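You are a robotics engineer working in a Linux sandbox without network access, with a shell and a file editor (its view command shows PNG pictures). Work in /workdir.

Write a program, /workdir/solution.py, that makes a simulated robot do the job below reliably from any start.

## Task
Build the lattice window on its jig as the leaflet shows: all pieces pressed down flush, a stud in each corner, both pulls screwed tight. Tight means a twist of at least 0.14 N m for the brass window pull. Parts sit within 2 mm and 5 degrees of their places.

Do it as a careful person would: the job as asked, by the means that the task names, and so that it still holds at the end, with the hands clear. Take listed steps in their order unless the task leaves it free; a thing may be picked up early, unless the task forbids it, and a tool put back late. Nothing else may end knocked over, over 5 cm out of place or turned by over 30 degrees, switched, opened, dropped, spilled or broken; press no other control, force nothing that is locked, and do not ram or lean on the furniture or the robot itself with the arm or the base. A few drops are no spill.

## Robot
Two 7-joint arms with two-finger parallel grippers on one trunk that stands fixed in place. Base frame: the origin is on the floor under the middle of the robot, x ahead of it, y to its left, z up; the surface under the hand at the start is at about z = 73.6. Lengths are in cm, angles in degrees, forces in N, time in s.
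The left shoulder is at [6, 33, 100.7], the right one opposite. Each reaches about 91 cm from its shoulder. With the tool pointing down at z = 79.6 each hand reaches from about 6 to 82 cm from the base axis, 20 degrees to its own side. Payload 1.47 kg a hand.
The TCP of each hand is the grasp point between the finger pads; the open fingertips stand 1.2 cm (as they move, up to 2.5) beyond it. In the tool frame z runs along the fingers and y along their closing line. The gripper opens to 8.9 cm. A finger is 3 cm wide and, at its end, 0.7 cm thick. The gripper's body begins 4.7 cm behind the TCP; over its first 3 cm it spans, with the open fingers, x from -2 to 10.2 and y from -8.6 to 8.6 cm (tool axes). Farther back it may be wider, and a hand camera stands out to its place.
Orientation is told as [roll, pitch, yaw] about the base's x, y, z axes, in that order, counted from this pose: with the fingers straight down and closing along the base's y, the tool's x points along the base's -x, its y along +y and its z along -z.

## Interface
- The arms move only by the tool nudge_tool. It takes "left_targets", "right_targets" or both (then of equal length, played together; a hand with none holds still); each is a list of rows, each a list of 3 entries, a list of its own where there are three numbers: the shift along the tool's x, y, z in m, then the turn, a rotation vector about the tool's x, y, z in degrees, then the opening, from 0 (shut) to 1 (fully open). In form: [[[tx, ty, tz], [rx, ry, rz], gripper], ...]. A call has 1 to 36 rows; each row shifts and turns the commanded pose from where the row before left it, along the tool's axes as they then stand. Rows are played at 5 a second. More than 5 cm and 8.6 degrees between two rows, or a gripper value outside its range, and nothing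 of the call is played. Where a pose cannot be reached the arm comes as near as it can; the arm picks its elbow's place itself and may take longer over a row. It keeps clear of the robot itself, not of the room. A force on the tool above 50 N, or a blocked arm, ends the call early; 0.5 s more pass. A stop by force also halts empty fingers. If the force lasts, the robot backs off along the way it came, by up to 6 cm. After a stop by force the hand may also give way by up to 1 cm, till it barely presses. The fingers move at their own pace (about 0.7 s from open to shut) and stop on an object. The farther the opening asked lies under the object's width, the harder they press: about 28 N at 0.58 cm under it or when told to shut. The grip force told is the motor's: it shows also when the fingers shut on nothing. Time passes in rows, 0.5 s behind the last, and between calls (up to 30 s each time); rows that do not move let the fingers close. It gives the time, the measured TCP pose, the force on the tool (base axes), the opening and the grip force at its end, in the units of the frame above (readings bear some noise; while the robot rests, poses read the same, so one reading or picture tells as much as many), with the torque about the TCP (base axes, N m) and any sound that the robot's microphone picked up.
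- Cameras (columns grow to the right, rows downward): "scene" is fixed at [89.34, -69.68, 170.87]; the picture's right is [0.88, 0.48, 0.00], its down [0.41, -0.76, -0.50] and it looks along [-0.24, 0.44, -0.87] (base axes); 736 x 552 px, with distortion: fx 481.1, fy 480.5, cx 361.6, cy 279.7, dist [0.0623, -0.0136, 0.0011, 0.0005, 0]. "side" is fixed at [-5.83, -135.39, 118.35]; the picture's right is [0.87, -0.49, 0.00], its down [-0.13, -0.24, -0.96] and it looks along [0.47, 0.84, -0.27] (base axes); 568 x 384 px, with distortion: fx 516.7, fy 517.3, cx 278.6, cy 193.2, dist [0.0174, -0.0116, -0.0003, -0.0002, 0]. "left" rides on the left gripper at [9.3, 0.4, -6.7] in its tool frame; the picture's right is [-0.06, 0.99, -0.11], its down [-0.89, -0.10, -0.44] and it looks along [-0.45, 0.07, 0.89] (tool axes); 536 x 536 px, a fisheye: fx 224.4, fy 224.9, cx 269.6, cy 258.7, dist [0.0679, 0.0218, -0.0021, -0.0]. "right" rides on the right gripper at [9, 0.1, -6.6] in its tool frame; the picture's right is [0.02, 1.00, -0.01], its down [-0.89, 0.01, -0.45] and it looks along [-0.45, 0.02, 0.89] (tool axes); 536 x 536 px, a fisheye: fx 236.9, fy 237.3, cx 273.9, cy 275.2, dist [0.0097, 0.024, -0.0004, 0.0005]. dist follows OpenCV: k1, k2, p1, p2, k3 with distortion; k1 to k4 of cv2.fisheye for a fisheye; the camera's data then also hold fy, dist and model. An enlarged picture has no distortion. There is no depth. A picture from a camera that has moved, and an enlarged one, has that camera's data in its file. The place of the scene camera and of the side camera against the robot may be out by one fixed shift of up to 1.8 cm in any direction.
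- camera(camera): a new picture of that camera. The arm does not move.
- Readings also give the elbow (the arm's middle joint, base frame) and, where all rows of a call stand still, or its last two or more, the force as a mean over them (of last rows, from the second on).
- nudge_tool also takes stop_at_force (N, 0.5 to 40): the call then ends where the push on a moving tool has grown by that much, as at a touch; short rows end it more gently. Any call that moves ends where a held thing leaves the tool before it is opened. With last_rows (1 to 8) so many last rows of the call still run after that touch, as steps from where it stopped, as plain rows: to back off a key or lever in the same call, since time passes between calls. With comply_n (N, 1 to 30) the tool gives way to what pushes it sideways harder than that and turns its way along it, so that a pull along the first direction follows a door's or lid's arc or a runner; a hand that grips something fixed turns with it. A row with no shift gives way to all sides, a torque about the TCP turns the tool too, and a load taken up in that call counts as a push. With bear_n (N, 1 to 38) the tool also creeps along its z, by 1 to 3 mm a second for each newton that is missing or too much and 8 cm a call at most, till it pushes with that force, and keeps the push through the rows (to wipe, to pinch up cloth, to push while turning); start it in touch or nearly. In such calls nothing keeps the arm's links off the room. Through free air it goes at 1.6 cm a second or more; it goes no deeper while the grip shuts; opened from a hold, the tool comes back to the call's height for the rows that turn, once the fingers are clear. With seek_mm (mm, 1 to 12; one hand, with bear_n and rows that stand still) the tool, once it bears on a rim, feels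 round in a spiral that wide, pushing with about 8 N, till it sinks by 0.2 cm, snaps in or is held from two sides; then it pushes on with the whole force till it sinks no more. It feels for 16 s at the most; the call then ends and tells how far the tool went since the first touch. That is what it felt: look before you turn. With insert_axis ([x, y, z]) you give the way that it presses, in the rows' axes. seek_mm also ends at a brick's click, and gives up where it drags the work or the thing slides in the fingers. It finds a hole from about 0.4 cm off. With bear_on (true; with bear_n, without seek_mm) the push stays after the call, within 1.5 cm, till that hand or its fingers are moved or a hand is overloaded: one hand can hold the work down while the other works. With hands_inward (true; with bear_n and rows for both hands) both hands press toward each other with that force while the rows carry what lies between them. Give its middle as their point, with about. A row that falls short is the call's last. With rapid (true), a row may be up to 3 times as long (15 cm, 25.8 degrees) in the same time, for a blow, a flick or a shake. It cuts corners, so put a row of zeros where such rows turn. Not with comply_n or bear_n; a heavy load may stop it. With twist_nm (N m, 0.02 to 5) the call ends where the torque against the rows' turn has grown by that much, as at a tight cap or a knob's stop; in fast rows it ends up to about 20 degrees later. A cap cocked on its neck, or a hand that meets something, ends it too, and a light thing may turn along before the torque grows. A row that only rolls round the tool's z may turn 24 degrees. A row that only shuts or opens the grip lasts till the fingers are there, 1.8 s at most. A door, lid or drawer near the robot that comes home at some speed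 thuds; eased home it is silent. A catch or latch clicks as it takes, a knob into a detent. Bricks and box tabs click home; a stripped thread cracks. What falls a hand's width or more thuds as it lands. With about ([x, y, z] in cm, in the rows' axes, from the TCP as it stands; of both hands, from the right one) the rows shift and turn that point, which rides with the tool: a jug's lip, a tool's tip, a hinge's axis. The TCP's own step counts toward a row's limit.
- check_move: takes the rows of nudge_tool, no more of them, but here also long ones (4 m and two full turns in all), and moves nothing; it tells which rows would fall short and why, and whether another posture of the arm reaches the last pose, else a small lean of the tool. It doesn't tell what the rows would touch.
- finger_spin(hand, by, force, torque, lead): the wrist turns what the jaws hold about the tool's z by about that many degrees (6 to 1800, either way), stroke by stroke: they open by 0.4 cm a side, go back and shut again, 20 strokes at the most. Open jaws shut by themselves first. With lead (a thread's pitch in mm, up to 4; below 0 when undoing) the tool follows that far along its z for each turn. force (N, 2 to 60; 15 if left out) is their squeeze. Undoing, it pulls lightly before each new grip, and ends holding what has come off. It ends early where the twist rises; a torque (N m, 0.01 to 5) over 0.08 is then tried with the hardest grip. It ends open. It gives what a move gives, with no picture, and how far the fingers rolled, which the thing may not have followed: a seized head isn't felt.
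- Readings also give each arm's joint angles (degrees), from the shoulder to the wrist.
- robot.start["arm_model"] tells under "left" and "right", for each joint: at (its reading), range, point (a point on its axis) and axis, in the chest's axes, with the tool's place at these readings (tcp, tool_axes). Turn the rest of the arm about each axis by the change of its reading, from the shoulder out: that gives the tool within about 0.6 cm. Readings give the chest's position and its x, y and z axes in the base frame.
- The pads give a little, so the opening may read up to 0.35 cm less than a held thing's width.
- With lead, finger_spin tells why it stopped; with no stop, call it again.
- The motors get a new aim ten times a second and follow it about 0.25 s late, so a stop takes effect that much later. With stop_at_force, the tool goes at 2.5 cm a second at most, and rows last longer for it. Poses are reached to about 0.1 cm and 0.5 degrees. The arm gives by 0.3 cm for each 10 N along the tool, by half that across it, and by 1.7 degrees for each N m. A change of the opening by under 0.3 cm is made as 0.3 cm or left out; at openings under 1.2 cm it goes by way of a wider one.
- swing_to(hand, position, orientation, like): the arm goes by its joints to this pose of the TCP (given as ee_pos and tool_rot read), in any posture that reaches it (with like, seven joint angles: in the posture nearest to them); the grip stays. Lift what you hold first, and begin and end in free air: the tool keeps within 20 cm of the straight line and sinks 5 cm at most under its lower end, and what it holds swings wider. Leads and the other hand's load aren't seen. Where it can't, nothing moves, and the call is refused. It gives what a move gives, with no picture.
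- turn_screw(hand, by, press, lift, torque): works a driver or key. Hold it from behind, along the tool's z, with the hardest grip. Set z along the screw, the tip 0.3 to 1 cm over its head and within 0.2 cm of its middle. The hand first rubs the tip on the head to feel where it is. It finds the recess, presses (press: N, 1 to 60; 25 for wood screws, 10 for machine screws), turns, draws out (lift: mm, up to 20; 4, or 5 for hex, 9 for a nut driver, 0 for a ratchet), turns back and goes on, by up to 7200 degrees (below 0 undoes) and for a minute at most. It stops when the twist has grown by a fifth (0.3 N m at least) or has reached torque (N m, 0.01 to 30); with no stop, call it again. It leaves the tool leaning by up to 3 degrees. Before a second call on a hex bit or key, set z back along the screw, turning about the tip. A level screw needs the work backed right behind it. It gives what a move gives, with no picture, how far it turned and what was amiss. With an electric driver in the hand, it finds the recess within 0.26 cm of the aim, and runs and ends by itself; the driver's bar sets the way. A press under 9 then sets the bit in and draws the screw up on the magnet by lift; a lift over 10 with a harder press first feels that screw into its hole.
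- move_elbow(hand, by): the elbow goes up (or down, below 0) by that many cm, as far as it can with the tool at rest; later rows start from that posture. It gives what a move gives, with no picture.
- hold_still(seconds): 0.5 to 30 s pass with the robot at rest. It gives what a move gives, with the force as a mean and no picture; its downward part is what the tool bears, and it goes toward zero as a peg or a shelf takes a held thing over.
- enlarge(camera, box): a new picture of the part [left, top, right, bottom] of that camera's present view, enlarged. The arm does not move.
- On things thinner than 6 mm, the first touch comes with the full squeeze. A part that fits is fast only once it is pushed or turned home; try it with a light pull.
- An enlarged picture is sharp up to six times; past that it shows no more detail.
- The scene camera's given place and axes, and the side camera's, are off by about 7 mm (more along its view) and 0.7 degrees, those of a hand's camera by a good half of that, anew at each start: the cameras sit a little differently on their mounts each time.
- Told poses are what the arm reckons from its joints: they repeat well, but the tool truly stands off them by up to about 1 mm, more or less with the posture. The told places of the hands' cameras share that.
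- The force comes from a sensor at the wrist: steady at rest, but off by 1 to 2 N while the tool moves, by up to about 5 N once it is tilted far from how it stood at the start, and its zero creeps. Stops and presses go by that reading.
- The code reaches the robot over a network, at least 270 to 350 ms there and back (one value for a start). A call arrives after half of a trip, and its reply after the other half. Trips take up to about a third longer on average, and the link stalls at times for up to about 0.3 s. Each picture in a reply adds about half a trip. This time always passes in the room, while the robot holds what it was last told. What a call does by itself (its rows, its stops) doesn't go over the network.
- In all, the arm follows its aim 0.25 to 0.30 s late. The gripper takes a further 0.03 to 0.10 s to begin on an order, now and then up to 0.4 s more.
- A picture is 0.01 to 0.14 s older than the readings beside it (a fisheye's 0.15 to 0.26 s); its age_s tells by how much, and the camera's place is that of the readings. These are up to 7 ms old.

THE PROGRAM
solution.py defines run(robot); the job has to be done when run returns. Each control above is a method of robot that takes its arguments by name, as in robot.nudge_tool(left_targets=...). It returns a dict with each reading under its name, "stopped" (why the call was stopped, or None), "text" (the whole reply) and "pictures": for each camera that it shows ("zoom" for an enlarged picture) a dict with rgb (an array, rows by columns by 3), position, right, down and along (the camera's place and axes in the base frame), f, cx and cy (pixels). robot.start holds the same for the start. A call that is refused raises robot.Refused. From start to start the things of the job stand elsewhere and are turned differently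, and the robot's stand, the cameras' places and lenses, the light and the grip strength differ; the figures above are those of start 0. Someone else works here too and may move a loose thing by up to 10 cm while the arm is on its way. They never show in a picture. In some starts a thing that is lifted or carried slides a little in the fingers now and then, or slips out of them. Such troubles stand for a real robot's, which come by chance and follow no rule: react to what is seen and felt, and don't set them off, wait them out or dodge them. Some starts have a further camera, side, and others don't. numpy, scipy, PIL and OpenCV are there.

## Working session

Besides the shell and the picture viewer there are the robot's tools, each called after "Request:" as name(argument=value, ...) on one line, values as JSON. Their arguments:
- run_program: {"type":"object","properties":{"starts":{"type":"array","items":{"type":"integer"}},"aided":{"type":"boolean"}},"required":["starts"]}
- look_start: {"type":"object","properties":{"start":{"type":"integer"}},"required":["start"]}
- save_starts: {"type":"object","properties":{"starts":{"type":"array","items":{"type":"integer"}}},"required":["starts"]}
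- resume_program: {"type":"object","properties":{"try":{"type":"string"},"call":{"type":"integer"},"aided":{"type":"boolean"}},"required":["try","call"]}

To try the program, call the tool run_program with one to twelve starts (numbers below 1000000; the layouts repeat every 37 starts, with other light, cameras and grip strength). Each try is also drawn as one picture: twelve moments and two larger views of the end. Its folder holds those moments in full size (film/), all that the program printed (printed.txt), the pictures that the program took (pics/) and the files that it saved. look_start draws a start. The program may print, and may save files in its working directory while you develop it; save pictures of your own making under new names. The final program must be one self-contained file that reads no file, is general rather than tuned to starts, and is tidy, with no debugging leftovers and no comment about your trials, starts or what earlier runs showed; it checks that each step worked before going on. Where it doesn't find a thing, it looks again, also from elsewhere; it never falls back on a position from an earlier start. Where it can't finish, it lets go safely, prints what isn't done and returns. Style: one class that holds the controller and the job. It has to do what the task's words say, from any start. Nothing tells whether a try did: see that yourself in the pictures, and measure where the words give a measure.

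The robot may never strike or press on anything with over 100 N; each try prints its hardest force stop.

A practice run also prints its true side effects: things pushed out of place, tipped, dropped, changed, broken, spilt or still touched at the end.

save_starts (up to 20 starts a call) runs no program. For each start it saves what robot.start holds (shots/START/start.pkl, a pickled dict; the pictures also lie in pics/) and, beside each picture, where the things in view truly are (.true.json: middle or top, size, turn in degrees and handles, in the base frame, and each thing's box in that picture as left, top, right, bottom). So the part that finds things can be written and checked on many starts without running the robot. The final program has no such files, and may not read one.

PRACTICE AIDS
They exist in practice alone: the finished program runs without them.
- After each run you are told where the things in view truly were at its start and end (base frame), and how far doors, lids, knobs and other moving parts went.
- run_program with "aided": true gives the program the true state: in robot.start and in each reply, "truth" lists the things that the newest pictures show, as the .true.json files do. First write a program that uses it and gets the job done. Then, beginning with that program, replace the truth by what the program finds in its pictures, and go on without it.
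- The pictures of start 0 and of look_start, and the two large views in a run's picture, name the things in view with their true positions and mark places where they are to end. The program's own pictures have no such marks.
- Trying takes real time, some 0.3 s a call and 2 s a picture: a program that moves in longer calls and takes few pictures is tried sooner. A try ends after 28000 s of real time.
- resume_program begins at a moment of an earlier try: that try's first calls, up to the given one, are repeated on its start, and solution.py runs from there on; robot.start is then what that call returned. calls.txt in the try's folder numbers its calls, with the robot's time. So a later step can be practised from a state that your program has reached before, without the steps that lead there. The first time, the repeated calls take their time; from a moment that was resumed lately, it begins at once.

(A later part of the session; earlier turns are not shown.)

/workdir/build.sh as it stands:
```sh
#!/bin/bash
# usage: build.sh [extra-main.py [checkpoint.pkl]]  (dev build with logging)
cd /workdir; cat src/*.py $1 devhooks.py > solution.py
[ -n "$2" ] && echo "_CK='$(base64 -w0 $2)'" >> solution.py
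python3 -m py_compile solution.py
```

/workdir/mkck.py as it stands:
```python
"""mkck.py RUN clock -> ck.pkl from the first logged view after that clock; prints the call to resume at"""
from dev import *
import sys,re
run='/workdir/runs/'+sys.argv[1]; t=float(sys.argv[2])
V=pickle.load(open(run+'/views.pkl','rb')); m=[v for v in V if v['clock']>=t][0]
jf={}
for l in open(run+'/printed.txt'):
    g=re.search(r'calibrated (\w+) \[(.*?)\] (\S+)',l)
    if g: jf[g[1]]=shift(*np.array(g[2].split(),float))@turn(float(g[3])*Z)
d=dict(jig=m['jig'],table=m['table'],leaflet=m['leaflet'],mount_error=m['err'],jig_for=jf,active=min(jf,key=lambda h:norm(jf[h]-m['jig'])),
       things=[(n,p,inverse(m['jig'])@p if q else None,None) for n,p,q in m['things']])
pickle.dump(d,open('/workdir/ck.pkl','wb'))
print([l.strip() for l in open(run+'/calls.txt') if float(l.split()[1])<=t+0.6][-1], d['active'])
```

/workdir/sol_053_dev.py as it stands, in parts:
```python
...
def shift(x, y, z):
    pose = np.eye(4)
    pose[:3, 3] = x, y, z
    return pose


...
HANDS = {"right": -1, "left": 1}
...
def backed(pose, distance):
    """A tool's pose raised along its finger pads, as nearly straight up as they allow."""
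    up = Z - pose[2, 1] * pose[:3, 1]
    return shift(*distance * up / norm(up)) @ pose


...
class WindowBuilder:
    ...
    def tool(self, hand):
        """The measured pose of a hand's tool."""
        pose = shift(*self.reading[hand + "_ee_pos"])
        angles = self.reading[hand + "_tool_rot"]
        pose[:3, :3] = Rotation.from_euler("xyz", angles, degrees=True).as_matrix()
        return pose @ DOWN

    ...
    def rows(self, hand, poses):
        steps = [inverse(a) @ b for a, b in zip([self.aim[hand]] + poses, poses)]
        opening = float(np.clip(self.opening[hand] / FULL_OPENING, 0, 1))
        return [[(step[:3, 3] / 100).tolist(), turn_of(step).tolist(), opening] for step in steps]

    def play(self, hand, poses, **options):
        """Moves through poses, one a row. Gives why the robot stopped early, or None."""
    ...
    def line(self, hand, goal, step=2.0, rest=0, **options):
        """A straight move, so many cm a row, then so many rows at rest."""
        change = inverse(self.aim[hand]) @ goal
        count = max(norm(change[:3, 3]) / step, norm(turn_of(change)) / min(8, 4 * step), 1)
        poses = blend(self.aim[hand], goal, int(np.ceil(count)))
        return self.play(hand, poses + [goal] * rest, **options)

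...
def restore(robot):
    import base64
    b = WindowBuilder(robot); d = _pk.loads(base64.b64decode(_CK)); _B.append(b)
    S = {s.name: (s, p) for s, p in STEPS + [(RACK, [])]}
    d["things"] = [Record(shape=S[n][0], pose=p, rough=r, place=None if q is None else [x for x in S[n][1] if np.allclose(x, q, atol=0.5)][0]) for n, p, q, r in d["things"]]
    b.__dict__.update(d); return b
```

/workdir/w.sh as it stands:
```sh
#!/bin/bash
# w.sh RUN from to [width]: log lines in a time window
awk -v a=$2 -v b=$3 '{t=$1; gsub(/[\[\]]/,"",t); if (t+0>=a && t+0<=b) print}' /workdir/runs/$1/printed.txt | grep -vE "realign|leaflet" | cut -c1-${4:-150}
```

```bash
cd /workdir && sed -n 228,403p src/g_pieces.py; cat src/e_room.py; cat src/b_models.py
```

```text
    def add_piece(self, shape):
        """Moves one loose piece of a shape on towards its place; tells whether that worked."""
        thing, plan = self.next_piece(shape)
        log("plan", shape.name, plan.cost, *((plan.target[:3, 3], plan.lean) if plan.cost < np.inf else ()))
        if plan.cost == np.inf:
            self.drag(thing)
            return self.forget(thing)
        if quarters_of(thing.pose):
            held = self.take(thing, plan.grasp.first) and self.hand_over(thing, plan.grasp)
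        else:
            held = self.take(thing, plan.grasp)
        done = held and self.set_piece(thing, plan) and (plan.place is None or self.press_piece(thing))
        return done or self.forget(thing)

    def forget(self, thing):
        """Drops what is known of a thing after a failed move, and reports that failure."""
        self.things = self.others(thing)
        return False

    def holds(self, grasp):
        return -0.25 < self.reading[grasp.hand + "_width"] - grasp.width < 0.45

    def sight_jig(self, view, hidden):
        """The jig's pose as this view shows it, from its guides and the pieces already on it."""
        built = self.built()
        loose = [thing for thing in self.things if thing.place is None or thing.shape.turned]
        hidden = hidden | grown(covered(view, loose) | covered(view, loose, "dark"), 3)
        sights = [(view, GUIDES, hidden | grown(covered(view, built), 2))]
        solids = [apply(thing.place, solid) for thing in built if not thing.shape.turned
                  for solid in thing.shape.solids]
        if solids:
            sights.append((view, Record(solids=solids, material="warm", spacing=0.4), hidden))
        jig, share = fit_outlines(sights, self.jig, [0.2, 0.2, 0.02, 0.1, 0.1, 0.3], (0.35, 0.2, 0.12))
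        log("  jig seen", (jig - self.jig)[:3, 3], turn_of(inverse(self.jig) @ jig), share)
        return jig if share > 0.45 else self.jig

    def sight_held_piece(self, hand, view, thing, hold):
        """How the hand truly holds a piece, which may have slid or swung in the fingers."""
        shape = thing.shape
        sights = [(view, shape, grown(covered(view, self.others(thing)), 1))]
        guess = view.tool @ inverse(hold)
        pose, share = fit_outlines(sights, guess, [0.3, 0, 0, 0, 0, 0.5], (0.6, 0.3, 0.15))
        log("  in hand", (hold @ inverse(view.tool) @ pose)[:3, 3], turn_of(hold @ inverse(view.tool) @ pose), share)
        if share > 0.8:
            slid = abs((inverse(guess) @ pose)[0, 3])
            return inverse(pose) @ view.tool if slid > 0.012 * self.end_view(hand, shape, hold) else hold
        for slide, swing in itertools.product((0, -1, 1), (0, -5, 5, -11, 11)):
            guess = view.tool @ shift(slide, 0, 2) @ turn(swing * Y) @ shift(0, 0, -2) @ inverse(hold)
            fit = fit_outlines(sights, guess, [0.6, 0.05, 0.3, 0.5, 4, 0.5], (0.6, 0.4, 0.25, 0.12))
            pose, share = max((pose, share), fit, key=lambda fit: fit[1])
        log("  SLID", (hold @ inverse(view.tool) @ pose)[:3, 3], turn_of(hold @ inverse(view.tool) @ pose), share)
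        return inverse(pose) @ view.tool if share > 0.8 else hold

    def set_piece(self, thing, plan):
        """Carries a held piece over its place, lines it up by sight, lowers it and lets go."""
        hand, hold, shape = plan.grasp.hand, plan.grasp.hold, thing.shape
        long = shape.length > 25
        hover = 1.6 if long else 2.4
        over = raised(self.jig @ plan.target @ hold, hover + 2)
        if self.travel(hand, over, step=3.0, load=corners_of(shape, inverse(hold))):
            return False
        for attempt in range(3):
            if not self.holds(plan.grasp):
                return False
            view = self.look(hand)
            hold = self.sight_held_piece(hand, view, thing, plan.grasp.hold)
            thing.pose = view.tool @ inverse(hold)
            stray = self.chance.uniform(-0.1, 0.1, 2) * (attempt + self.setbacks > 1)
            goal = self.sight_jig(view, ~view.clear) @ shift(*stray, 0) @ plan.target @ hold
            self.settle(hand, raised(goal, hover))
            self.line(hand, raised(goal, -0.1), 0.2, stop_at_force=8 if long else 5)
            left = (self.tool(hand) - goal)[2, 3] if long else self.seek(hand, goal, 0.3)
            log("  lowered", "left", left, (self.tool(hand) - goal)[:2, 3], self.reading[hand + "_contact_force"], self.reading.get("sound"))
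            if left < 0.6 or attempt == 2:
                break
            self.line(hand, raised(goal, hover + 1), 1.0, rest=2)
        held = self.holds(plan.grasp)
        self.release(hand, shape.width + (1.5 if plan.lean else 0.9))
        if held:
            thing.place, thing.pose = plan.place, self.jig @ plan.target
            self.place_jig(self.jig)
        return held

    def seek(self, hand, goal, enough):
        """Bears down and feels round until a held part sinks in; gives the height left to the goal."""
        idle, down = self.force(hand), (-goal[2, :3]).tolist()
        for _ in range(3):
            if (self.tool(hand) - goal)[2, 3] > enough:
                before = (self.tool(hand) - goal)[:3, 3] # log
                if not self.play(hand, [self.aim[hand]] * 2, bear_n=8, seek_mm=5, insert_axis=down):
                    self.relax(hand, idle)
                log("  SOUGHT", before, (self.tool(hand) - goal)[:3, 3], (self.reading["stopped"] or "")[30:40], self.force(hand) - idle)
        return (self.tool(hand) - goal)[2, 3]

    def relax(self, hand, idle):
        """Gives way until the hand hardly pushes on anything."""
        for _ in range(5):
            push = self.force(hand) - idle
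            if norm(push) > 2.5:
                self.play(hand, [shift(*push / max(norm(push) / 0.7, 18)) @ self.aim[hand]] * 2)
                self.aim[hand] = self.tool(hand)

    def release(self, hand, opening, rise=3.0):
        self.grip(hand, opening)
        self.line(hand, backed(self.aim[hand], rise), 0.8)

    def fingertips_on(self, frame, points, obstacles, room):
        """The easiest hand, and its pose in a level frame, to set shut fingertips on one of the points."""
        options, pitches = [(np.inf, None, None)], (0, 10, 20, 30, 38)
        for hand, point, yaw, pitch in itertools.product(HANDS, points, range(0, 360, 30), pitches):
            pose = tool_pose(point, yaw, pitch) @ shift(1.4 if pitch else 0, 0, -tip_depth(0))
            strain = self.strain(hand, frame @ pose)
            if strain < np.inf and gap_to(obstacles, apply(frame @ pose, hand_points(0.0))) > room:
                swing = norm(turn_of(inverse(self.aim[hand]) @ frame @ pose))
                cost = 0.002 * pitch ** 2 + 0.01 * swing + 0.3 * norm(point[:2]) + 2 * (hand != self.active)
                options.append((strain + cost, hand, pose))
        return min(options, key=operator.itemgetter(0))[1:]

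    def press(self, thing, point):
        """Presses shut fingertips on a point of a built-in part; gives how proud of it they stop.

        A part that sticks in its seat is pressed harder, one that lies on top of it is not.
        """
        obstacles = np.array([part for part in self.obstacles(thing)
                              if part[7] > apply(thing.pose, point)[2] + 0.1] + jig_prisms(self.jig))
        hand, pose = self.fingertips_on(thing.pose, [point], obstacles, 0.4)
        if hand is None:
            return np.nan
        self.use(hand)
        pose = thing.pose @ pose
        self.opening[hand] = 0.0
        self.travel(hand, raised(pose, 1.8))
        for force in (12, 25):
            self.line(hand, raised(pose, -0.5 - force / 7), 0.35, stop_at_force=force)
            proud = apply(self.tool(hand), hand_points(0.0))[:, 2].min() - apply(thing.pose, point)[2]
            log("  press", hand, apply(thing.place, point), "pitch", angle_between(pose[:3, 2], -Z), "proud", proud, self.reading[hand + "_contact_force"], self.reading.get("sound")) if abs(proud) > 0.07 or thing.shape.turned else None
            if not 0.08 < proud < (1.2 if thing.shape is STUD else 0.4):
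                break
        self.line(hand, raised(self.aim[hand], 2), 1.0)
        return proud

    def drag(self, thing):
        """Slides a thing that no hand can grasp into the open, under shut fingertips."""
        shape, obstacles = thing.shape, self.obstacles(thing)
        corners = corners_of(shape, thing.pose)
        middle = head_of(thing) if shape.turned else apply(thing.pose, HEIGHT / 2 * Z)
        along = thing.pose[:3, 2 if shape.turned else 0]
        frame = shift(*middle[:2], corners[:, 2].max()) @ turn(heading(along) * Z)

        def worth(move):
            gaps = [gap_to(obstacles, corners + share * move) for share in (0.25, 0.5, 0.75, 1)]
            remote = norm((middle + move - self.jig[:3, 3] + 5 * X) * [1, 0.5, 0])
            tips_over = shape.width < 1.5 and norm(np.cross(along, move)) > 0.3 * norm(move)
            return (min(gaps[-1], 1.5) + 5 * min(0, *gaps) - 0.7 * tips_over
                    - 0.1 * (0.5 * norm(move) + remote + self.whim()))

        move = max((distance * (frame @ turn(yaw * Z))[:3, 0]
                    for distance in (1.5, 2.5, 4, 5.5) for yaw in np.arange(0, 360, 7.5)), key=worth)
        points = box((0,) if shape.turned else shape.teeth, (0, -0.4, 0.4), (0,))
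        hand, pose = self.fingertips_on(frame, points, obstacles, 0.15)
        log("DRAG", shape.name, middle, move, hand)
        if hand is None:
            return
        self.use(hand)
        self.opening[hand] = 0.0
        self.travel(hand, raised(frame @ pose, 1.5))
        self.line(hand, raised(frame @ pose, -1.5), 0.2, stop_at_force=3)
        self.line(hand, shift(*move) @ self.aim[hand], 0.15, rest=1, bear_n=3)
        log("  dragged", self.reading[hand + "_contact_force"], (self.tool(hand) - frame @ pose)[:3, 3])
        self.line(hand, raised(self.aim[hand], 2), 0.4)

    def press_piece(self, thing):
        """Presses a piece down near both ends; tells whether it is flush there."""
        ends = [[sign * (thing.shape.length / 2 - 3.5), 0, HEIGHT] for sign in (1, -1)]
        return not any(abs(self.press(thing, end)) > FLUSH for end in ends)

# ---------------------------------------------------------------- room for the hand

@functools.lru_cache(maxsize=None)
def hand_points(opening):
    """Points on the undersides of the fingers, gripper, camera and wrist, in the tool's frame."""
    pad, tip = opening / 2, tip_depth(opening)
    across, links = np.linspace(-1.5, 1.5, 9), np.linspace(0, 1, 6)[:, None]
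    side = np.vstack([
        box(across, (pad, pad + 0.35, pad + 0.7), (tip, tip - 0.55)),
        box(across, (pad, pad + 0.9, pad + 1.25), (tip - 1.1,)),
        box(across[::2], (pad, pad + 1.25), (tip - 2, tip - 3, tip - 4.3)),
        *[(1 - links) * [1.5 * x, pad + 1.5, tip - 4.3] + links * [x, 6.3 + 0.26 * opening, tip - 7.4]
          for x in (-1, 1)]])
    return np.vstack([side, side * [1, -1, 1],
                      box((-2, 0, 2), np.linspace(-5.5, 5.5, 7), (-4.8,)),
                      box((-5.2,), (-1.7, 0, 1.7), (-9, -13.5)),
                      box((9.2, 10.2), (-1.6, 0, 1.6), (-5.9,)),
                      box((7.6, 11.7), (-1.6, 0, 1.6), (-7.9,)),
                      lathe((5.5, -19), (6.5, -24), (6.5, -28))[::2]])


def prism(middle, direction, half_length, half_width, radius, top):
    """An obstacle: a rounded rectangle that stands on the table."""
    yaw = np.radians(heading(direction))
    return [*middle[:2], np.cos(yaw), np.sin(yaw), half_length, half_width, radius, top]


def prisms_of(thing):
    shape, pose = thing.shape, thing.pose
    if shape.turned:
        return [prism(apply(pose, solid).mean(0), pose[:3, 2],
                      np.ptp(solid[:, 2]) / 2 * norm(pose[:2, 2]) * 0.6, 0, solid[:, 0].max(),
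                      apply(pose, solid)[:, 2].max()) for solid in shape.solids]
    across = np.cross(Z, pose[:3, 0])
    cuts = np.linspace(-0.5, 0.5, 2 if abs(pose[2, 0]) < 0.01 else 7) * shape.length
    parts = [apply(pose, box(ends, (-shape.width / 2, shape.width / 2), (0, shape.height)))
             for ends in zip(cuts, cuts[1:])]
    return [prism(part.mean(0), pose[:3, 0], (cuts[1] - cuts[0]) / 2, np.ptp(part @ across) / 2,
                  0, part[:, 2].max()) for part in parts]


def jig_prisms(jig):
    solids = GUIDES.solids + [box((-12.2, 12.2), (-16.2, 16.2), (0,))]
    return [prism(apply(jig, solid).mean(0), jig[:3, 0], *np.ptp(solid[:, :2], axis=0) / 2,
                  0, apply(jig, solid)[:, 2].max()) for solid in solids]


def gap_to(prisms, points):
    """The least distance of points from obstacles, below zero inside one; 3 cm at the most."""
    points = points[points[:, 2] < prisms[:, 7].max() + 3]
    if not len(points):
        return 3.0
    middle = points[:, :2].mean(0)
    span = norm(points[:, :2] - middle, axis=1).max() + norm(prisms[:, 4:6], axis=1) + 4
    x, y, cos, sin, length, width, radius, top = prisms[norm(prisms[:, :2] - middle, axis=1) < span].T
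    dx, dy, above = points[:, :1] - x, points[:, 1:2] - y, points[:, 2:] - top
    a, b = np.abs(dx * cos + dy * sin) - length, np.abs(dy * cos - dx * sin) - width
    beside = np.hypot(np.maximum(a, 0), np.maximum(b, 0)) + np.minimum(np.maximum(a, b), 0) - radius
    gaps = np.hypot(np.maximum(beside, 0), np.maximum(above, 0)) + np.minimum(np.maximum(beside, above), 0)
    return float(gaps.min(initial=3.0))


def backed(pose, distance):
    """A tool's pose raised along its finger pads, as nearly straight up as they allow."""
    up = Z - pose[2, 1] * pose[:3, 1]
    return shift(*distance * up / norm(up)) @ pose


def bar_grasp(along, yaw, pitch, depth, top=HEIGHT):
    """The tool's pose in a piece's frame, its lowest corner so deep under the piece's top."""
    tip = [along, 0, top - depth + 1.5 * np.sin(np.radians(pitch))]
    return tool_pose(tip, yaw, pitch) @ shift(0, 0, -2.5)


def hole(shape, pose, cost, place=None):
    """A target for a stud or pull, from the pose that it has when seated there."""
    mouth = apply(pose, shape.pin * Z)
    return Record(pose=pose, place=place, mouth=mouth, surface=mouth[2], leeway=shape.pin - 0.5,
                  spins=range(0, 360, 15), cost=cost)


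def tipped(shape, pose, angle):
    """A piece's pose when it is tipped over one of its long lower edges."""
    edge = -np.sign(angle) * shape.width / 2
    return pose @ shift(0, edge, 0) @ turn(angle * X) @ shift(0, -edge, 0)


# ---------------------------------------------------------------- the kit

HEIGHT = 1.8                                   # of every wooden piece
BOARD = 1.2                                    # the jig's board above the table
FLUSH = 0.25                                   # the most that a seated part may feel proud
TIGHT = 0.22                                   # N m, well over the 0.14 that a pull needs
PLAIN = 0.7                                    # the score of a stud or pull that is surely seen
MOST_SETBACKS = 9                              # for one part, before the robot gives up
LONG_TEETH = (-11.0, -6.6, -2.2, 2.2, 6.6, 11.0)
SHORT_TEETH = (-6.9, -2.3, 2.3, 6.9)
RACK_HOLES = [(x, 0.0, 2.2) for x in (-12.5, -7.5, -2.5, 2.5, 7.5, 12.5)]


def wooden(name, length, width, height, solids, teeth=()):
    """A wooden shape: origin under its middle, x along it, z up as it is built in."""
    return Record(name=name, length=length, width=width, height=height, solids=solids,
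                  teeth=teeth, turned=False, material="warm", spacing=0.4)


def piece(name, length, width):
    """A half-lapped piece; the long ones have their teeth on top, the short ones below."""
    teeth, back, crest = (LONG_TEETH, 0, HEIGHT) if length > 25 else (SHORT_TEETH, HEIGHT, 0)
    half, sides = (teeth[1] - teeth[0]) / 2 - 0.62, (-width / 2, width / 2)
    shoulder = crest + 0.2 * np.sign(back - crest)
    solids = [box((-length / 2, length / 2), sides, (back, HEIGHT / 2))]
    solids += [np.vstack([box((x - half, x + half), sides, (HEIGHT / 2, shoulder)),
                          box((x - half + 0.2, x + half - 0.2), sides, (crest,))]) for x in teeth]
    return wooden(name, length, width, HEIGHT, solids, teeth)


def turned(name, material, width, pin, head, depths, *sections):
    """A stud or pull: origin at the tip of its pin, z towards its head."""
    return Record(name=name, material=material, width=width, pin=pin, head=head,
                  grips=list(itertools.product((0, -0.9, 0.9), depths)),
                  height=sections[-1][-1][1], solids=[lathe(*rings) for rings in sections],
                  turned=True, spacing=0.2)


def corners_of(shape, pose):
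    return apply(pose, np.vstack(shape.solids))


def guide(xs, ys, bevelled_xs, bevelled_ys):
    """The bevelled top of one of the jig's white guides."""
    return np.vstack([box(xs, ys, (0.5,)), box(bevelled_xs, bevelled_ys, (0.8,))])


LONG_FRAME = piece("long frame piece", 30, 2.4)
LONG_BAR = piece("long lattice bar", 30, 1.2)
SHORT_FRAME = piece("short frame piece", 22, 2.4)
SHORT_BAR = piece("short lattice bar", 22, 1.2)
PIECES = (LONG_FRAME, LONG_BAR, SHORT_FRAME, SHORT_BAR)
RACK = wooden("rack", 29, 3.6, 2.2, [box((-14.5, 14.5), (-1.8, 1.8), (0, 2.2))])
STUD = turned("stud", "dark", 1.6, 1.5, 2.0, (0.6, 0.33, 0.08),
              [(0.22, 0), (0.39, 0.3), (0.39, 1.5)],
              [(0.79, 1.5), (0.79, 2.45), (0.58, 2.8), (0.2, 2.95)])
PULL = turned("pull", "warm", 2.5, 0.8, 2.35, (0.75, 0.3),
              [(0.22, 0), (0.3, 0.1), (0.3, 0.8)], [(1.1, 0.8), (1.1, 1.0)],
              [(0.5, 1.0), (0.5, 1.6)], [(1.02, 1.6), (1.26, 1.85), (1.26, 2.85), (1.02, 3.1)])

MOUTHS = [Record(solids=[lathe((radius, 0))], material="dark", spacing=0.1) for radius in (0.31, 0.4, 0.47)]
LEAFLET = [np.vstack([box((0.4,), (-21, 21), (0.6,)), box((17,), (-21, 21), (27,))])]

# The jig's frame: origin on the middle of its board, x along the short pieces.
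QUARTER = [guide((0.62, 3.98), (10, 12), (0.92, 3.68), (10.3, 11.7)),
           guide((5.22, 8.58), (10, 12), (5.52, 8.28), (10.3, 11.7)),
           guide((11.02, 12.02), (8, 14), (11.32, 11.72), (8.3, 13.7))]
END_GUIDE = guide((-11, 11), (15.02, 16.02), (-10.7, 10.7), (15.32, 15.72))
GUIDES = Record(solids=[solid * [a, b, 1] for solid in QUARTER for a in (1, -1) for b in (1, -1)]
                + [END_GUIDE, END_GUIDE * [1, -1, 1]], material="white", spacing=0.4)

# The leaflet's steps in their order: a shape and its places in the jig's frame.
STEPS = [
    (LONG_FRAME, [shift(x, 0, 0) @ turn(90 * Z) for x in (9.8, -9.8)]),
    (LONG_BAR, [shift(x, 0, 0) @ turn(90 * Z) for x in (4.6, 0, -4.6)]),
    (SHORT_FRAME, [shift(0, y, 0) for y in (-13.8, 13.8)]),
    (SHORT_BAR, [shift(0, y, 0) for y in (-8.8, -4.4, 0, 4.4, 8.8)]),
    (STUD, [shift(x, y, HEIGHT - STUD.pin) for x in (9.8, -9.8) for y in (-13.8, 13.8)]),
    (PULL, [shift(0, y, HEIGHT - PULL.pin) for y in (-13.8, 13.8)]),
]


# ---------------------------------------------------------------- the hand

HANDS = {"right": -1, "left": 1}
DOWN = np.diag([-1.0, 1, -1, 1])
FULL_OPENING = 8.9


def tip_depth(opening):
    """How far the fingertips stand beyond the TCP."""
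    return float(np.interp(opening, [0, 1.2, 2.4, 4, 6, 8.9], [2.41, 2.5, 2.5, 2.38, 2.1, 1.2]))


def tool_pose(position, yaw, pitch=0.0):
    """Fingers down; a positive pitch leans the wrist away from the camera's side."""
    return shift(*position) @ turn(yaw * Z) @ turn(pitch * Y) @ DOWN


def hand_solids(opening):
    """The fingers, their links and the gripper's body, in the tool's frame."""
    pad, tip = opening / 2, tip_depth(opening)
    finger = [box((-1.5, 1.5), (pad, pad + 0.7), (tip - 1.1, tip)),
              box((-1.5, 1.5), (pad, pad + 1.25), (tip - 4.3, tip - 1.1)),
              np.vstack([box((-1.5, 1.5), (pad, pad + 1.5), (tip - 4.3,)),
                         box((-1.0, 1.0), (pad, 6.3 + 0.26 * opening), (-6.5, tip - 7.4))])]
    body = np.vstack([box((-2.2, 2.2), (-5.4, 5.4), (-4.5,)), box((-3.3, 3.3), (-6, 6), (-13,))])
    return [solid * [1, side, 1] for solid in finger for side in (1, -1)] + [body]
```

```bash
cd /workdir && python3 mkck.py 053_start59 2296.2 && cat > x_clear.py <<'EOF'


def run(robot):
    b = restore(robot)
    b.aim = {h: b.tool(h) for h in HANDS}
    b.opening["left"] = 0.0
    print(robot.start["text"][:1500])
    lifts = [backed(b.aim["left"], rise) for rise in (0.3, 0.8, 1.5, 2.5, 3.7, 5)]
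    print("CHECK", robot.check_move(left_targets=b.rows("left", lifts))["text"][:900])
    b.play("left", lifts)
    print("AFTER", b.reading["text"][:1800])
    for d in ([0, -3, 0], [0, 0, 3], [-3, 0, 0], [3, 0, 0]):
        print("CHECK right", d, robot.check_move(right_targets=b.rows("right", [shift(*d) @ b.aim["right"]]))["text"][:300])
    for d in ([0, 3, 0], [0, 0, -3], [-3, 0, 0], [3, 0, 0]):
        print("CHECK left", d, robot.check_move(left_targets=b.rows("left", [shift(*d) @ b.aim["left"]]))["text"][:300])
    b.line("right", shift(-5, -15, 0) @ b.aim["right"])
    print("MOVED", b.reading["text"][:1200])
EOF
./build.sh x_clear.py ck.pkl
```

```text
1219 2296.3 s enlarge left
```

Request:
resume_program(try="053_start59", call=1221, aided=true)

```text
start 59: the program ran to its end; ended at 2307 s after 13 calls; force stops 0; side effects: none; picture: runs/054_start59/film.png
truly, at the start (base frame, cm): long frame piece middle [58.6, -38.5, 74.9], turned -179.0 degrees; long frame piece middle [59.3, 27.3, 74.9], turned 8.0 degrees; long lattice bar middle [57.6, 31.7, 74.9], turned 3.0 degrees; long lattice bar middle [71.8, -42.5, 74.9], turned -1.0 degrees; long lattice bar middle [58.9, 22.1, 74.9], turned -178.0 degrees; short frame piece middle [68.3, 53.0, 74.9], turned 173.0 degrees; short frame piece middle [63.9, -50.5, 74.9], turned -171.0 degrees; short lattice bar middle [62.1, -29.2, 74.9], turned 9.0 degrees; short lattice bar middle [58.4, -34.5, 74.9], turned 1.0 degrees; short lattice bar middle [60.1, -20.4, 74.9], turned 9.0 degrees; short lattice bar middle [59.0, 40.7, 74.9], turned 24.0 degrees; short lattice bar middle [53.2, -24.8, 74.9], turned -179.0 degrees; iron corner stud middle [39.2, -2.5, 75.5], turned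 -173.0 degrees; iron corner stud middle [47.9, -14.5, 75.5], turned 50.0 degrees; iron corner stud middle [40.3, 18.5, 75.5], turned -156.0 degrees; iron corner stud middle [63.0, -16.4, 75.5], turned -79.0 degrees
truly, at the end (base frame, cm): long frame piece middle [71.0, 1.0, 76.1], turned -89.0 degrees; long frame piece middle [51.3, 0.7, 76.1], turned -89.0 degrees; long lattice bar middle [56.6, 0.8, 76.1], turned -89.0 degrees; long lattice bar middle [65.8, 0.9, 76.1], turned 91.0 degrees; long lattice bar middle [61.2, 0.8, 76.1], turned 91.0 degrees; short frame piece middle [61.0, 14.6, 76.1], turned -179.0 degrees; short frame piece middle [61.4, -13.0, 76.1], turned -179.0 degrees; short lattice bar middle [61.2, -3.6, 76.1], turned 1.0 degrees; short lattice bar middle [61.3, -8.0, 76.1], turned 1.0 degrees; short lattice bar middle [61.1, 5.2, 76.1], turned 1.0 degrees; short lattice bar middle [61.1, 9.6, 76.1], turned 1.0 degrees; short lattice bar middle [61.2, 0.8, 76.1], turned -179.0 degrees; iron corner stud middle [71.2, -12.8, 76.9], turned -169.0 degrees; iron corner stud middle [51.5, -13.0, 76.9], turned 64.0 degrees; iron corner stud middle [51.2, 14.5, 76.9], turned -170.0 degrees; iron corner stud middle [70.8, 14.7, 76.9], turned -5.0 degrees
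orce: 2.4
left_joint angles: [46.5, 60.8, 24.6, 53.8, -23.4, 64.8, 7.4]
left_elbow: [23.6, 11.29, 110.82]
left hand out of reach, approached as far as the arm can: row 5 (row 5: the arm would meet the other arm; short by 0.3 cm and 0.0 degrees)
right_ee_pos: [40.07, -37.99, 102.92]
right_tool_rot: [0.0, 0.0, -179.7]
right_contact_force: [0.4, -0.9, -0.3]
right_wrist_torque: [0.17, 0.03, 0.02]
right_width: 8.88
right_grasp_force: 0.1
right_joint angles: [18.2, -28.6, -21.6, 131.5, -10.4, 75.5, 1.4]
right_elbow: [-2.58, -37.89, 128.81]
left joints allow a turn about the tool's z of: [190.0, -130.0]
chest position: [-0.02, 0.02, 100.7]
chest axes: [[1.0, 0.0, 0.0], [0.0, 1.0, 0.0], [0.0, 0.0, 1.0]]
CHECK right [0, -3, 0] every row is in reach
CHECK right [0, 0, 3] every row is in reach
CHECK right [-3, 0, 0] every row is in reach
CHECK right [3, 0, 0] right hand would fall short: row 1 (row 1: the arm would meet the other arm; short by 3.0 cm and 0.0 degrees; no clear posture reaches the last pose from here; it does with the tool turned by [15.0, 0.0, 0.0] degrees about the base axes)
CHECK left [0, 3, 0] every row is in reach
CHECK left [0, 0, -3] every row is in reach
CHECK left [-3, 0, 0] left hand would fall short: row 1 (row 1: the arm would meet the other arm; short by 2.9 cm and 0.0 degrees; no clear posture reaches the last pose from here; it does with the tool turned by [-4.0, -14.0, 1.0] degrees about the base axes)
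CHECK left [3, 0, 0] every row is in reach
[2307]   STOP stopped in row 1 (left hand): the held thing left the tool; the commanded pose is now the  [ 40.06 -38.01  28.89] [ -4.99 -14.97   0.01]
MOVED clock: 2306.9
left_ee_pos: [43.52, -28.25, 81.45]
left_tool_rot: [0.0, 4.6, 119.8]
left_contact_force: [0.0, -1.2, 0.8]
left_wrist_torque: [0.21, 0.0, 0.01]
left_width: 0.0
left_grasp_force: 22.8
left_joint angles: [46.4, 60.8, 24.6, 53.8, -23.4, 64.7, 7.5]
left_elbow: [23.6, 11.29, 110.82]
right_ee_pos: [40.06, -38.01, 102.92]
right_tool_rot: [0.0, 0.0, -179.6]
right_contact_force: [0.4, -0.5, -0.3]
right_wrist_torque: [0.11, 0.02, 0.03]
right_width: 8.88
right_grasp_force: 0.0
right_joint angles: [18.2, -28.6, -21.6, 131.5, -10.5, 75.5, 1.3]
right_elbow: [-2.58, -37.89, 128.81]
right joints allow a turn about the tool's z of: [0.0, -50.0]
chest position: [-0.02, 0.02, 100.7]
chest axes: [[1.0, 0.0, 0.0], [0.0, 1.0, 0.0], [0.0, 0.0, 1.0]]
stopped in row 1 (left hand): the held thing left the tool; the commanded pose is now the measured one
```

```bash
cd /workdir && cat sm.sh; ./sm.sh 053 2>&1 | cut -c1-170 | head -150
```

```text
#!/bin/bash
# summary of anomalies
for d in /workdir/runs/$1*; do echo "== $(basename $d) $(grep -o 'twist of [0-9.]*' $d/printed.txt | cut -c10- | xargs)"; grep -v '^[ .]*$' $d/printed.txt | grep -v realign | awk '/SETBACK/{print prev, "<<", $3} /PUT|SLID|ENDS|DRAG|DOUBT|LODGED|Not built|missing \[\(|handed|Error|refused/{print} /lowered left/{if ($4>0.6) print} /touch.*,/{print} /press/{for(i=1;i<NF;i++) if($i=="proud" && ($(i+1)>0.15||$(i+1)<-0.22)) print} {prev=substr($0,1,90)}' | cut -c1-${2:-110} | head -${3:-14}; done
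== 053_start22 0.43 0.26
[1167]   seen [-0.59  0.54  0.  ] [0. 0. 0.] 0.0 False << 1
[1468]   STOP the pose is out of reach [47.29  5.36  9.09] [12.1  10.06 -0.28] << 1
== 053_start59 0.42
[180] survey missing [('short lattice bar', 1)] views 7
[215] survey missing [('short lattice bar', 1)] views 35
[299]   STOP stopped in row 19 (right hand): the held thing left the tool; the commanded p << 1
[388]   closed  3.43 [-0.23  0.08 -0.01] << 2
[479]   closed  2.93 [-0.24  0.01 -0.08] << 3
[574]   ENDS 1.5986328
[580]   closed  4.25 [-0.06 -0.01 -0.07] << 4
[670]   SLID [-0.01  0.04 -0.57] [-0.01  2.   -0.14] 0.96
[673]   handed left stopped in row 8 (left hand): the held thing left the tool; the commanded pose is now the 
[673]   handed left stopped in row 8 (left hand): the held thing left the tool; the comman << 5
[782]   handed left None [2.4, [-2.6, -0.3, 0.3], 2.4, [0.7, -2.7, -1.4]]
[904]   STOP stopped in row 6 (left hand): the held thing left the tool; the commanded pos << 1
[969] survey missing [('short lattice bar', 1)] views 151
[1010] survey missing [('short lattice bar', 1)] views 167
== 053_start79 0.30 0.24
[622]   ENDS 24.25
[622]   ENDS 24.25 << 1
[934]   SLID [ 0.62  0.01 -0.73] [-0.01  5.7  -0.02] 0.73
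== 053_start80 0.25 0.45
[397]   STOP stopped in row 6 (left hand): the held thing left the tool; the commanded pos << 1
[654]   STOP stopped in row 6 (right hand): the held thing left the tool; the commanded po << 1
== 053_start81 0.24 0.39
[499]   ENDS 23.831152
[499]   ENDS 23.831152 << 1
[1081]   STOP stopped in row 6 (left hand): the held thing left the tool; the commanded po << 1
[1170] DOUBTFUL stud [54.94  0.   73.84] 0.7
== 053_start82 0.23 0.28
== 053_start83 0.31 0.39
[417]   lowered left 0.7 [0.05 0.04] [-0.6, -0.6, 0.0] None
[424]   lowered left 0.66 [-0.01  0.03] [-1.2, -0.7, -0.1] None
[778]   STOP stopped in row 6 (right hand): the held thing left the tool; the commanded po << 1
[832]   ENDS 1.7274414
[856]   handed left None [1.8, [-1.4, -0.3, -2.6], 1.19, [-0.3, -1.5, -0.3]]
== 053_start84 0.32 0.36
[245]   SLID [-0.01 -0.02 -0.19] [ 0.01  4.43 -0.38] 0.98
[496]   ENDS 23.768751
[496]   ENDS 23.768751 << 1
== 053_start85 0.30 0.23
[200] DOUBTFUL stud [ 51.75 -19.57  75.31] 0.69
[782]   STOP stopped in row 8 (right hand): the held thing left the tool; the commanded po << 1
[870]   STOP stopped in row 1 (right hand): the held thing left the tool; the commanded po << 2
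[953]   STOP stopped in row 7 (right hand): the held thing left the tool; the commanded po << 3
[1113]   ENDS 1.783789
[1143]   handed left None [1.81, [1.6, 1.1, -0.9], 1.19, [-0.6, 0.0, 2.2]]
[1381]   closed  3.24 [ 0.01 -0.06 -0.  ] << 1
[1453]   STOP stopped in row 9 (left hand): the held thing left the tool; the commanded po << 2
[1531]   STOP stopped in row 6 (right hand): the held thing left the tool; the commanded p << 3
== 053_start86 0.24 0.23
[580]   SLID [ 0.05  0.02 -0.21] [-0.07  1.87 -0.1 ] 1.0
[862]   ENDS 14.743751
[862]   ENDS 14.743751 << 1
[1217]   STOP stopped in row 6 (left hand): the held thing left the tool; the commanded po << 1
== 053_start87 0.24 0.45
[236]   lowered left 1.22 [-0.03 -0.01] [-0.8, 1.0, 2.9] None
[236]   lowered left 1.22 [-0.03 -0.01] [-0.8, 1.0, 2.9] None << 1
[529]   STOP stopped in row 6 (left hand): the held thing left the tool; the commanded pos << 1
[829]   ENDS 23.646875
[829]   ENDS 23.646875 << 1
[1277]   press left [ 9.8  13.8   3.25] pitch 20.0 proud -0.23 [0.9, 0.1, 0.6] None
== 053_start88 0.38 0.23
[387]   STOP stopped in row 5 (right hand): the held thing left the tool; the commanded po << 1
[1254]   STOP stopped in row 6 (right hand): the held thing left the tool; the commanded p << 1
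```

```bash
cd /workdir && for d in runs/053_start*; do echo -n "$(basename $d): "; grep -h "beside" $d/printed.txt | awk '{printf "%s%s ", $3, ($4=="True"?"":"!")}'; echo; done; grep -h "DIP" runs/053_start*/printed.txt | cut -c1-100
```

```text
053_start22: 0.03 -0.02 -0.12 -0.07 0.0 0.0 
053_start59: -0.04 0.01 -0.03 0.07 -0.07 
053_start79: -0.25 -0.15 -0.06 -0.07 -0.09 -0.13 
053_start80: -0.05 -0.15 -0.08 0.05 -0.08 0.03 
053_start81: -0.1 -0.01 0.0 0.13 0.01 -0.1 
053_start82: 0.0 -0.02 -0.03 -0.01 -0.1 -0.07 
053_start83: -0.01 0.02 0.2 0.03 0.08 -0.05 
053_start84: -0.0 -0.1 -0.06 -0.02 -0.13 -0.04 
053_start85: -0.0 0.05 0.02 0.12 -0.11 -0.05 
053_start86: -0.08 0.01 -0.06 0.01 -0.08 -0.0 
053_start87: 0.09 -0.02 0.05 0.16 0.1 -0.09 
053_start88: -0.04 -0.02 0.05 -0.07 -0.11 -0.03 
[1255]   DIP [0.01 0.03 0.03] [ 0.   0.1 -0.1] False
[1629]   DIP [-0.   -0.02 -0.01] [ 0.2 -0.1  0.2] False
[2068]   DIP [-0.02 -0.    0.01] [ 0.   0.4 -0.2] False
[1234]   DIP [-0.05 -0.04  0.03] [-0.3 -0.2  0. ] False
[1452]   DIP [ 0.05 -0.03  0.15] [-0.8 -0.3  3. ] False
[1290]   DIP [ 0.03 -0.06  0.1 ] [-0.4  0.4  2.6] False
[1511]   DIP [0.   0.01 0.15] [-0.3  0.7  3.3] False
[1410]   DIP [ 0.07  0.02 -0.05] [ 0.1  0.2 -0.3] False
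[1632]   DIP [ 0.06 -0.02  0.05] [-0.1  0.  -0.1] False
[1270]   DIP [ 0.02 -0.01 -0.01] [ 0.3  0.1 -0.3] False
[1492]   DIP [-0.02  0.04 -0.01] [0.3 0.  0. ] False
[1158]   DIP [ 0.01  0.02 -0.06] [ 0.1  0.  -0.2] False
[1386]   DIP [-0.06  0.01  0.02] [ 0.  -0.3  0.2] False
[1220]   DIP [ 0.05 -0.05  0.02] [-0.1  0.   0. ] False
[1442]   DIP [-0.   -0.    0.01] [ 0.5  0.2 -0.2] False
[1714]   DIP [0.06 0.02 0.16] [-0.1 -0.3  1.1] True
[1960]   DIP [ 0.05  0.01 -0.04] [ 0.2  0.2 -0.2] False
[1307]   DIP [-0.01 -0.06 -0.02] [ 0.4  0.3 -0.4] False
[1578]   DIP [0.02 0.07 0.03] [-0.1  0.3  0. ] False
[1388]   DIP [-0.04 -0.04  0.03] [0.2 0.5 0. ] False
[1647]   DIP [-0.07 -0.01 -0.05] [ 0.3 -0.1 -0.1] False
[1358]   DIP [-0.01  0.02 -0.04] [ 0.  -0.1  0. ] False
[1582]   DIP [ 0.01  0.02 -0.04] [-0.4  0.1  0. ] False
```

```bash
cd /workdir && ./w.sh 053_start22 1425 1640 190; echo ------; ./w.sh 053_start83 385 450 170; echo -----; ./w.sh 053_start87 205 300 170; echo; grep -l "out of reach" runs/0[45]*/printed.txt | while read f; do echo $f; grep "out of reach" $f | head -4; done
```

```text
[1428]   stroke 1076.9 0.43
[1436]   press right [  0.  -13.8   4.1] pitch 0.0 proud 0.01 [-0.6, -0.8, 1.1] None
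[1442] move pull 4.38 from [ 51.62 -44.58  76.03] [-0.8  -0.6  -0.02] to [60.96 14.54 76.98] [0. 0. 1.] 0.02 4.2
[1442] take pull right [0.25 0.   2.18] 36 4.2
[1459]   closed  2.48 [ 0.01 -0.03 -0.1 ]
[1466]   STOP the pose is out of reach [47.21  5.31  9.04] [-0.81 13.76 -0.04]
[1468]   STOP the pose is out of reach [47.29  5.36  9.09] [12.1  10.06 -0.28]
[1474] SETBACK 1
[1474]   UNWIND right [174.0, -91.8, -86.9, 118.5, -129.4, 122.5, -27.0]
[1536] inspect pull [47.54  2.11  0.83] [ 0.  0. -1.] 0.95 views 129 ALT
[1536] survey missing [] views 119
[1536] move pull 22.48 from [47.54  2.11 75.51] [ 0.  0. -1.] to [57.11 21.7  77.17] [-0.96  0.   -0.28] 0.41 4.2
[1536] take pull left [-0.88  0.    2.  ] 40 4.2
[1552]   closed  2.51 [ 0.   -0.1   0.03]
[1565]   lowered [ 0.01  0.03 -0.04] of 0.39 [-0.5, 0.3, -1.0]
[1578] inspect pull [55.3  21.73  1.31] [-1.    0.    0.02] 0.94 views 134 ALT
[1582] move pull 4.2 from [55.3  21.73 76.03] [-1.    0.    0.02] to [60.95 14.59 76.98] [0. 0. 1.] 0.02 4.2
[1582] take pull right [0.25 0.   2.18] 34 4.2
[1605]   closed  2.48 [0.07 0.05 0.07]
[1614]   hole [0.02 0.07 0.05] 0.95 view 140
[1620]   beside 0.0 True [-1.5 -0.2 -0.8]
[1621]   in hand [0.11 0.01 0.06] [-0.2  1.5  0. ] 0.73 
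[1629]   DIP [-0.   -0.02 -0.01] [ 0.2 -0.1  0.2] False
[1632] screw left 0.0 180
------
[385] plan long lattice bar 1.13 [4.6 0.  0. ] 0
[385] take long lattice bar right [-2.2   0.    0.94] 19 2.8
[385]   DETOUR -3.0 [1.9 2.7] [2.2 3. ]
[400]   closed  1.19 [-0.02 -0.02  0.02]
[402]   DETOUR -18.0 [-1.02  2.16] [-0.06  3.  ]
[409]   in hand [-0.02  0.   -0.  ] [-0.    0.   -0.08] 1.0
[409]   jig seen [ 0.03 -0.02  0.  ] [ 0.05 -0.1   0.02] 0.76
[417]   lowered left 0.7 [0.05 0.04] [-0.6, -0.6, 0.0] None
[419]   in hand [-0.  0. -0.] [-0.    0.   -0.09] 1.0
[419]   jig seen [ 0.03 -0.04  0.01] [ 0.05 -0.11  0.03] 0.78
[424]   lowered left 0.66 [-0.01  0.03] [-1.2, -0.7, -0.1] None
[426]   in hand [ 0.01  0.   -0.  ] [-0.    0.   -0.11] 1.0
[426]   jig seen [ 0.01 -0.04 -0.  ] [ 0.03 -0.1   0.03] 0.77
[435]   lowered left 0.41 [-0.03 -0.01] [-1.0, -0.2, 0.4] None
-----
[210] inspect pull [51.5   0.03  3.86] [0. 0. 1.] 0.86 views 38 
[210] plan long frame piece 0.26 [-9.8  0.   0. ] 0
[210] take long frame piece left [-2.2   0.    0.45] 0 4.0
[225]   closed  2.42 [-0.04 -0.01 -0.02]
[231]   in hand [ 0.06 -0.    0.  ] [ 0.   -0.   -0.17] 1.0
[231]   jig seen [ 0.01 -0.02  0.  ] [-0.04  0.02 -0.1 ] 1.0
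[234]   STOP stopped in row 3 (left hand): the held thing left the tool; the commanded pose is now the  [59.16  0.55  5.76] [ 0.06 -0.04 -0.01]
[236]   lowered left 1.22 [-0.03 -0.01] [-0.8, 1.0, 2.9] None
[238] SETBACK 1
[245]   UNWIND left [142.0, 14.8, -105.1, 136.8, -2.4, 27.3, 40.6]
[278]   wood long frame piece [59.69 -1.72 73.19] 94.82 [0.45]
[278]   wood long frame piece [61.65 50.01 73.16] 22.12 [0.33]
[278]   wood long frame piece [59.35 -1.75 74.39] 94.89 [0.81 0.67 0.69 0.68 0.66 0.54 0.67 0.78]
[293] inspect piece long frame piece [59.35 -1.76 75.29] [0.33 0.28 0.44 0.19 0.81 0.48 0.45 0.38 0.61 0.41 0.57 0.43] -> 0 [-0. -0.  1.] view 54
[293] survey missing [] views 44
[293] plan long frame piece 0.26 [-9.8  0.   0. ] 0
[293] take long frame piece left [-2.2   0.    0.45] 0 4.0

runs/040_start50/printed.txt
[591]   STOP the pose is out of reach [74.31 11.12  4.82] [-1.45 -0.12 -3.06]
[592]   STOP the pose is out of reach [74.2  11.08  5.13] [0.11 0.04 1.69]
[596]   STOP the pose is out of reach [ 74.84 -11.4    6.37] [0.72 0.02 1.09]
runs/044_start47/printed.txt
[510]   STOP the pose is out of reach [69.84 -0.64  9.02] [ 0.31 -2.77 -1.6 ]
[512]   STOP the pose is out of reach [69.88 -0.78  8.45] [ 0.27 -2.63 -5.05]
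runs/045_start47/printed.txt
left hand out of reach, approached as far as the arm can: row 8 (row 8: joint 1 at its end (1 is at the shoulder); short by 2.7 cm and 4.0 degrees)
runs/053_start22/printed.txt
[1466]   STOP the pose is out of reach [47.21  5.31  9.04] [-0.81 13.76 -0.04]
[1468]   STOP the pose is out of reach [47.29  5.36  9.09] [12.1  10.06 -0.28]
runs/053_start59/printed.txt
[2302]   STOP the pose is out of reach [ 43.48 -28.28   7.45] [0.04 0.03 1.64]
[2305]   STOP the pose is out of reach [ 43.51 -28.26   7.44] [-0.03 -0.02  3.01]
[2306]   STOP the pose is out of reach [ 43.51 -28.26   7.45] [18.31 33.47 11.76]
[2308]   STOP the pose is out of reach [ 43.51 -28.26   7.44] [-2.69 36.47 11.77]
runs/054_start59/printed.txt
[2304]   STOP the pose is out of reach [ 43.49 -28.26   7.4 ] [0.06 0.03 1.64]
left hand out of reach, approached as far as the arm can: row 5 (row 5: the arm would meet the other arm; short by 0.3 cm and 0.0 degrees)
```

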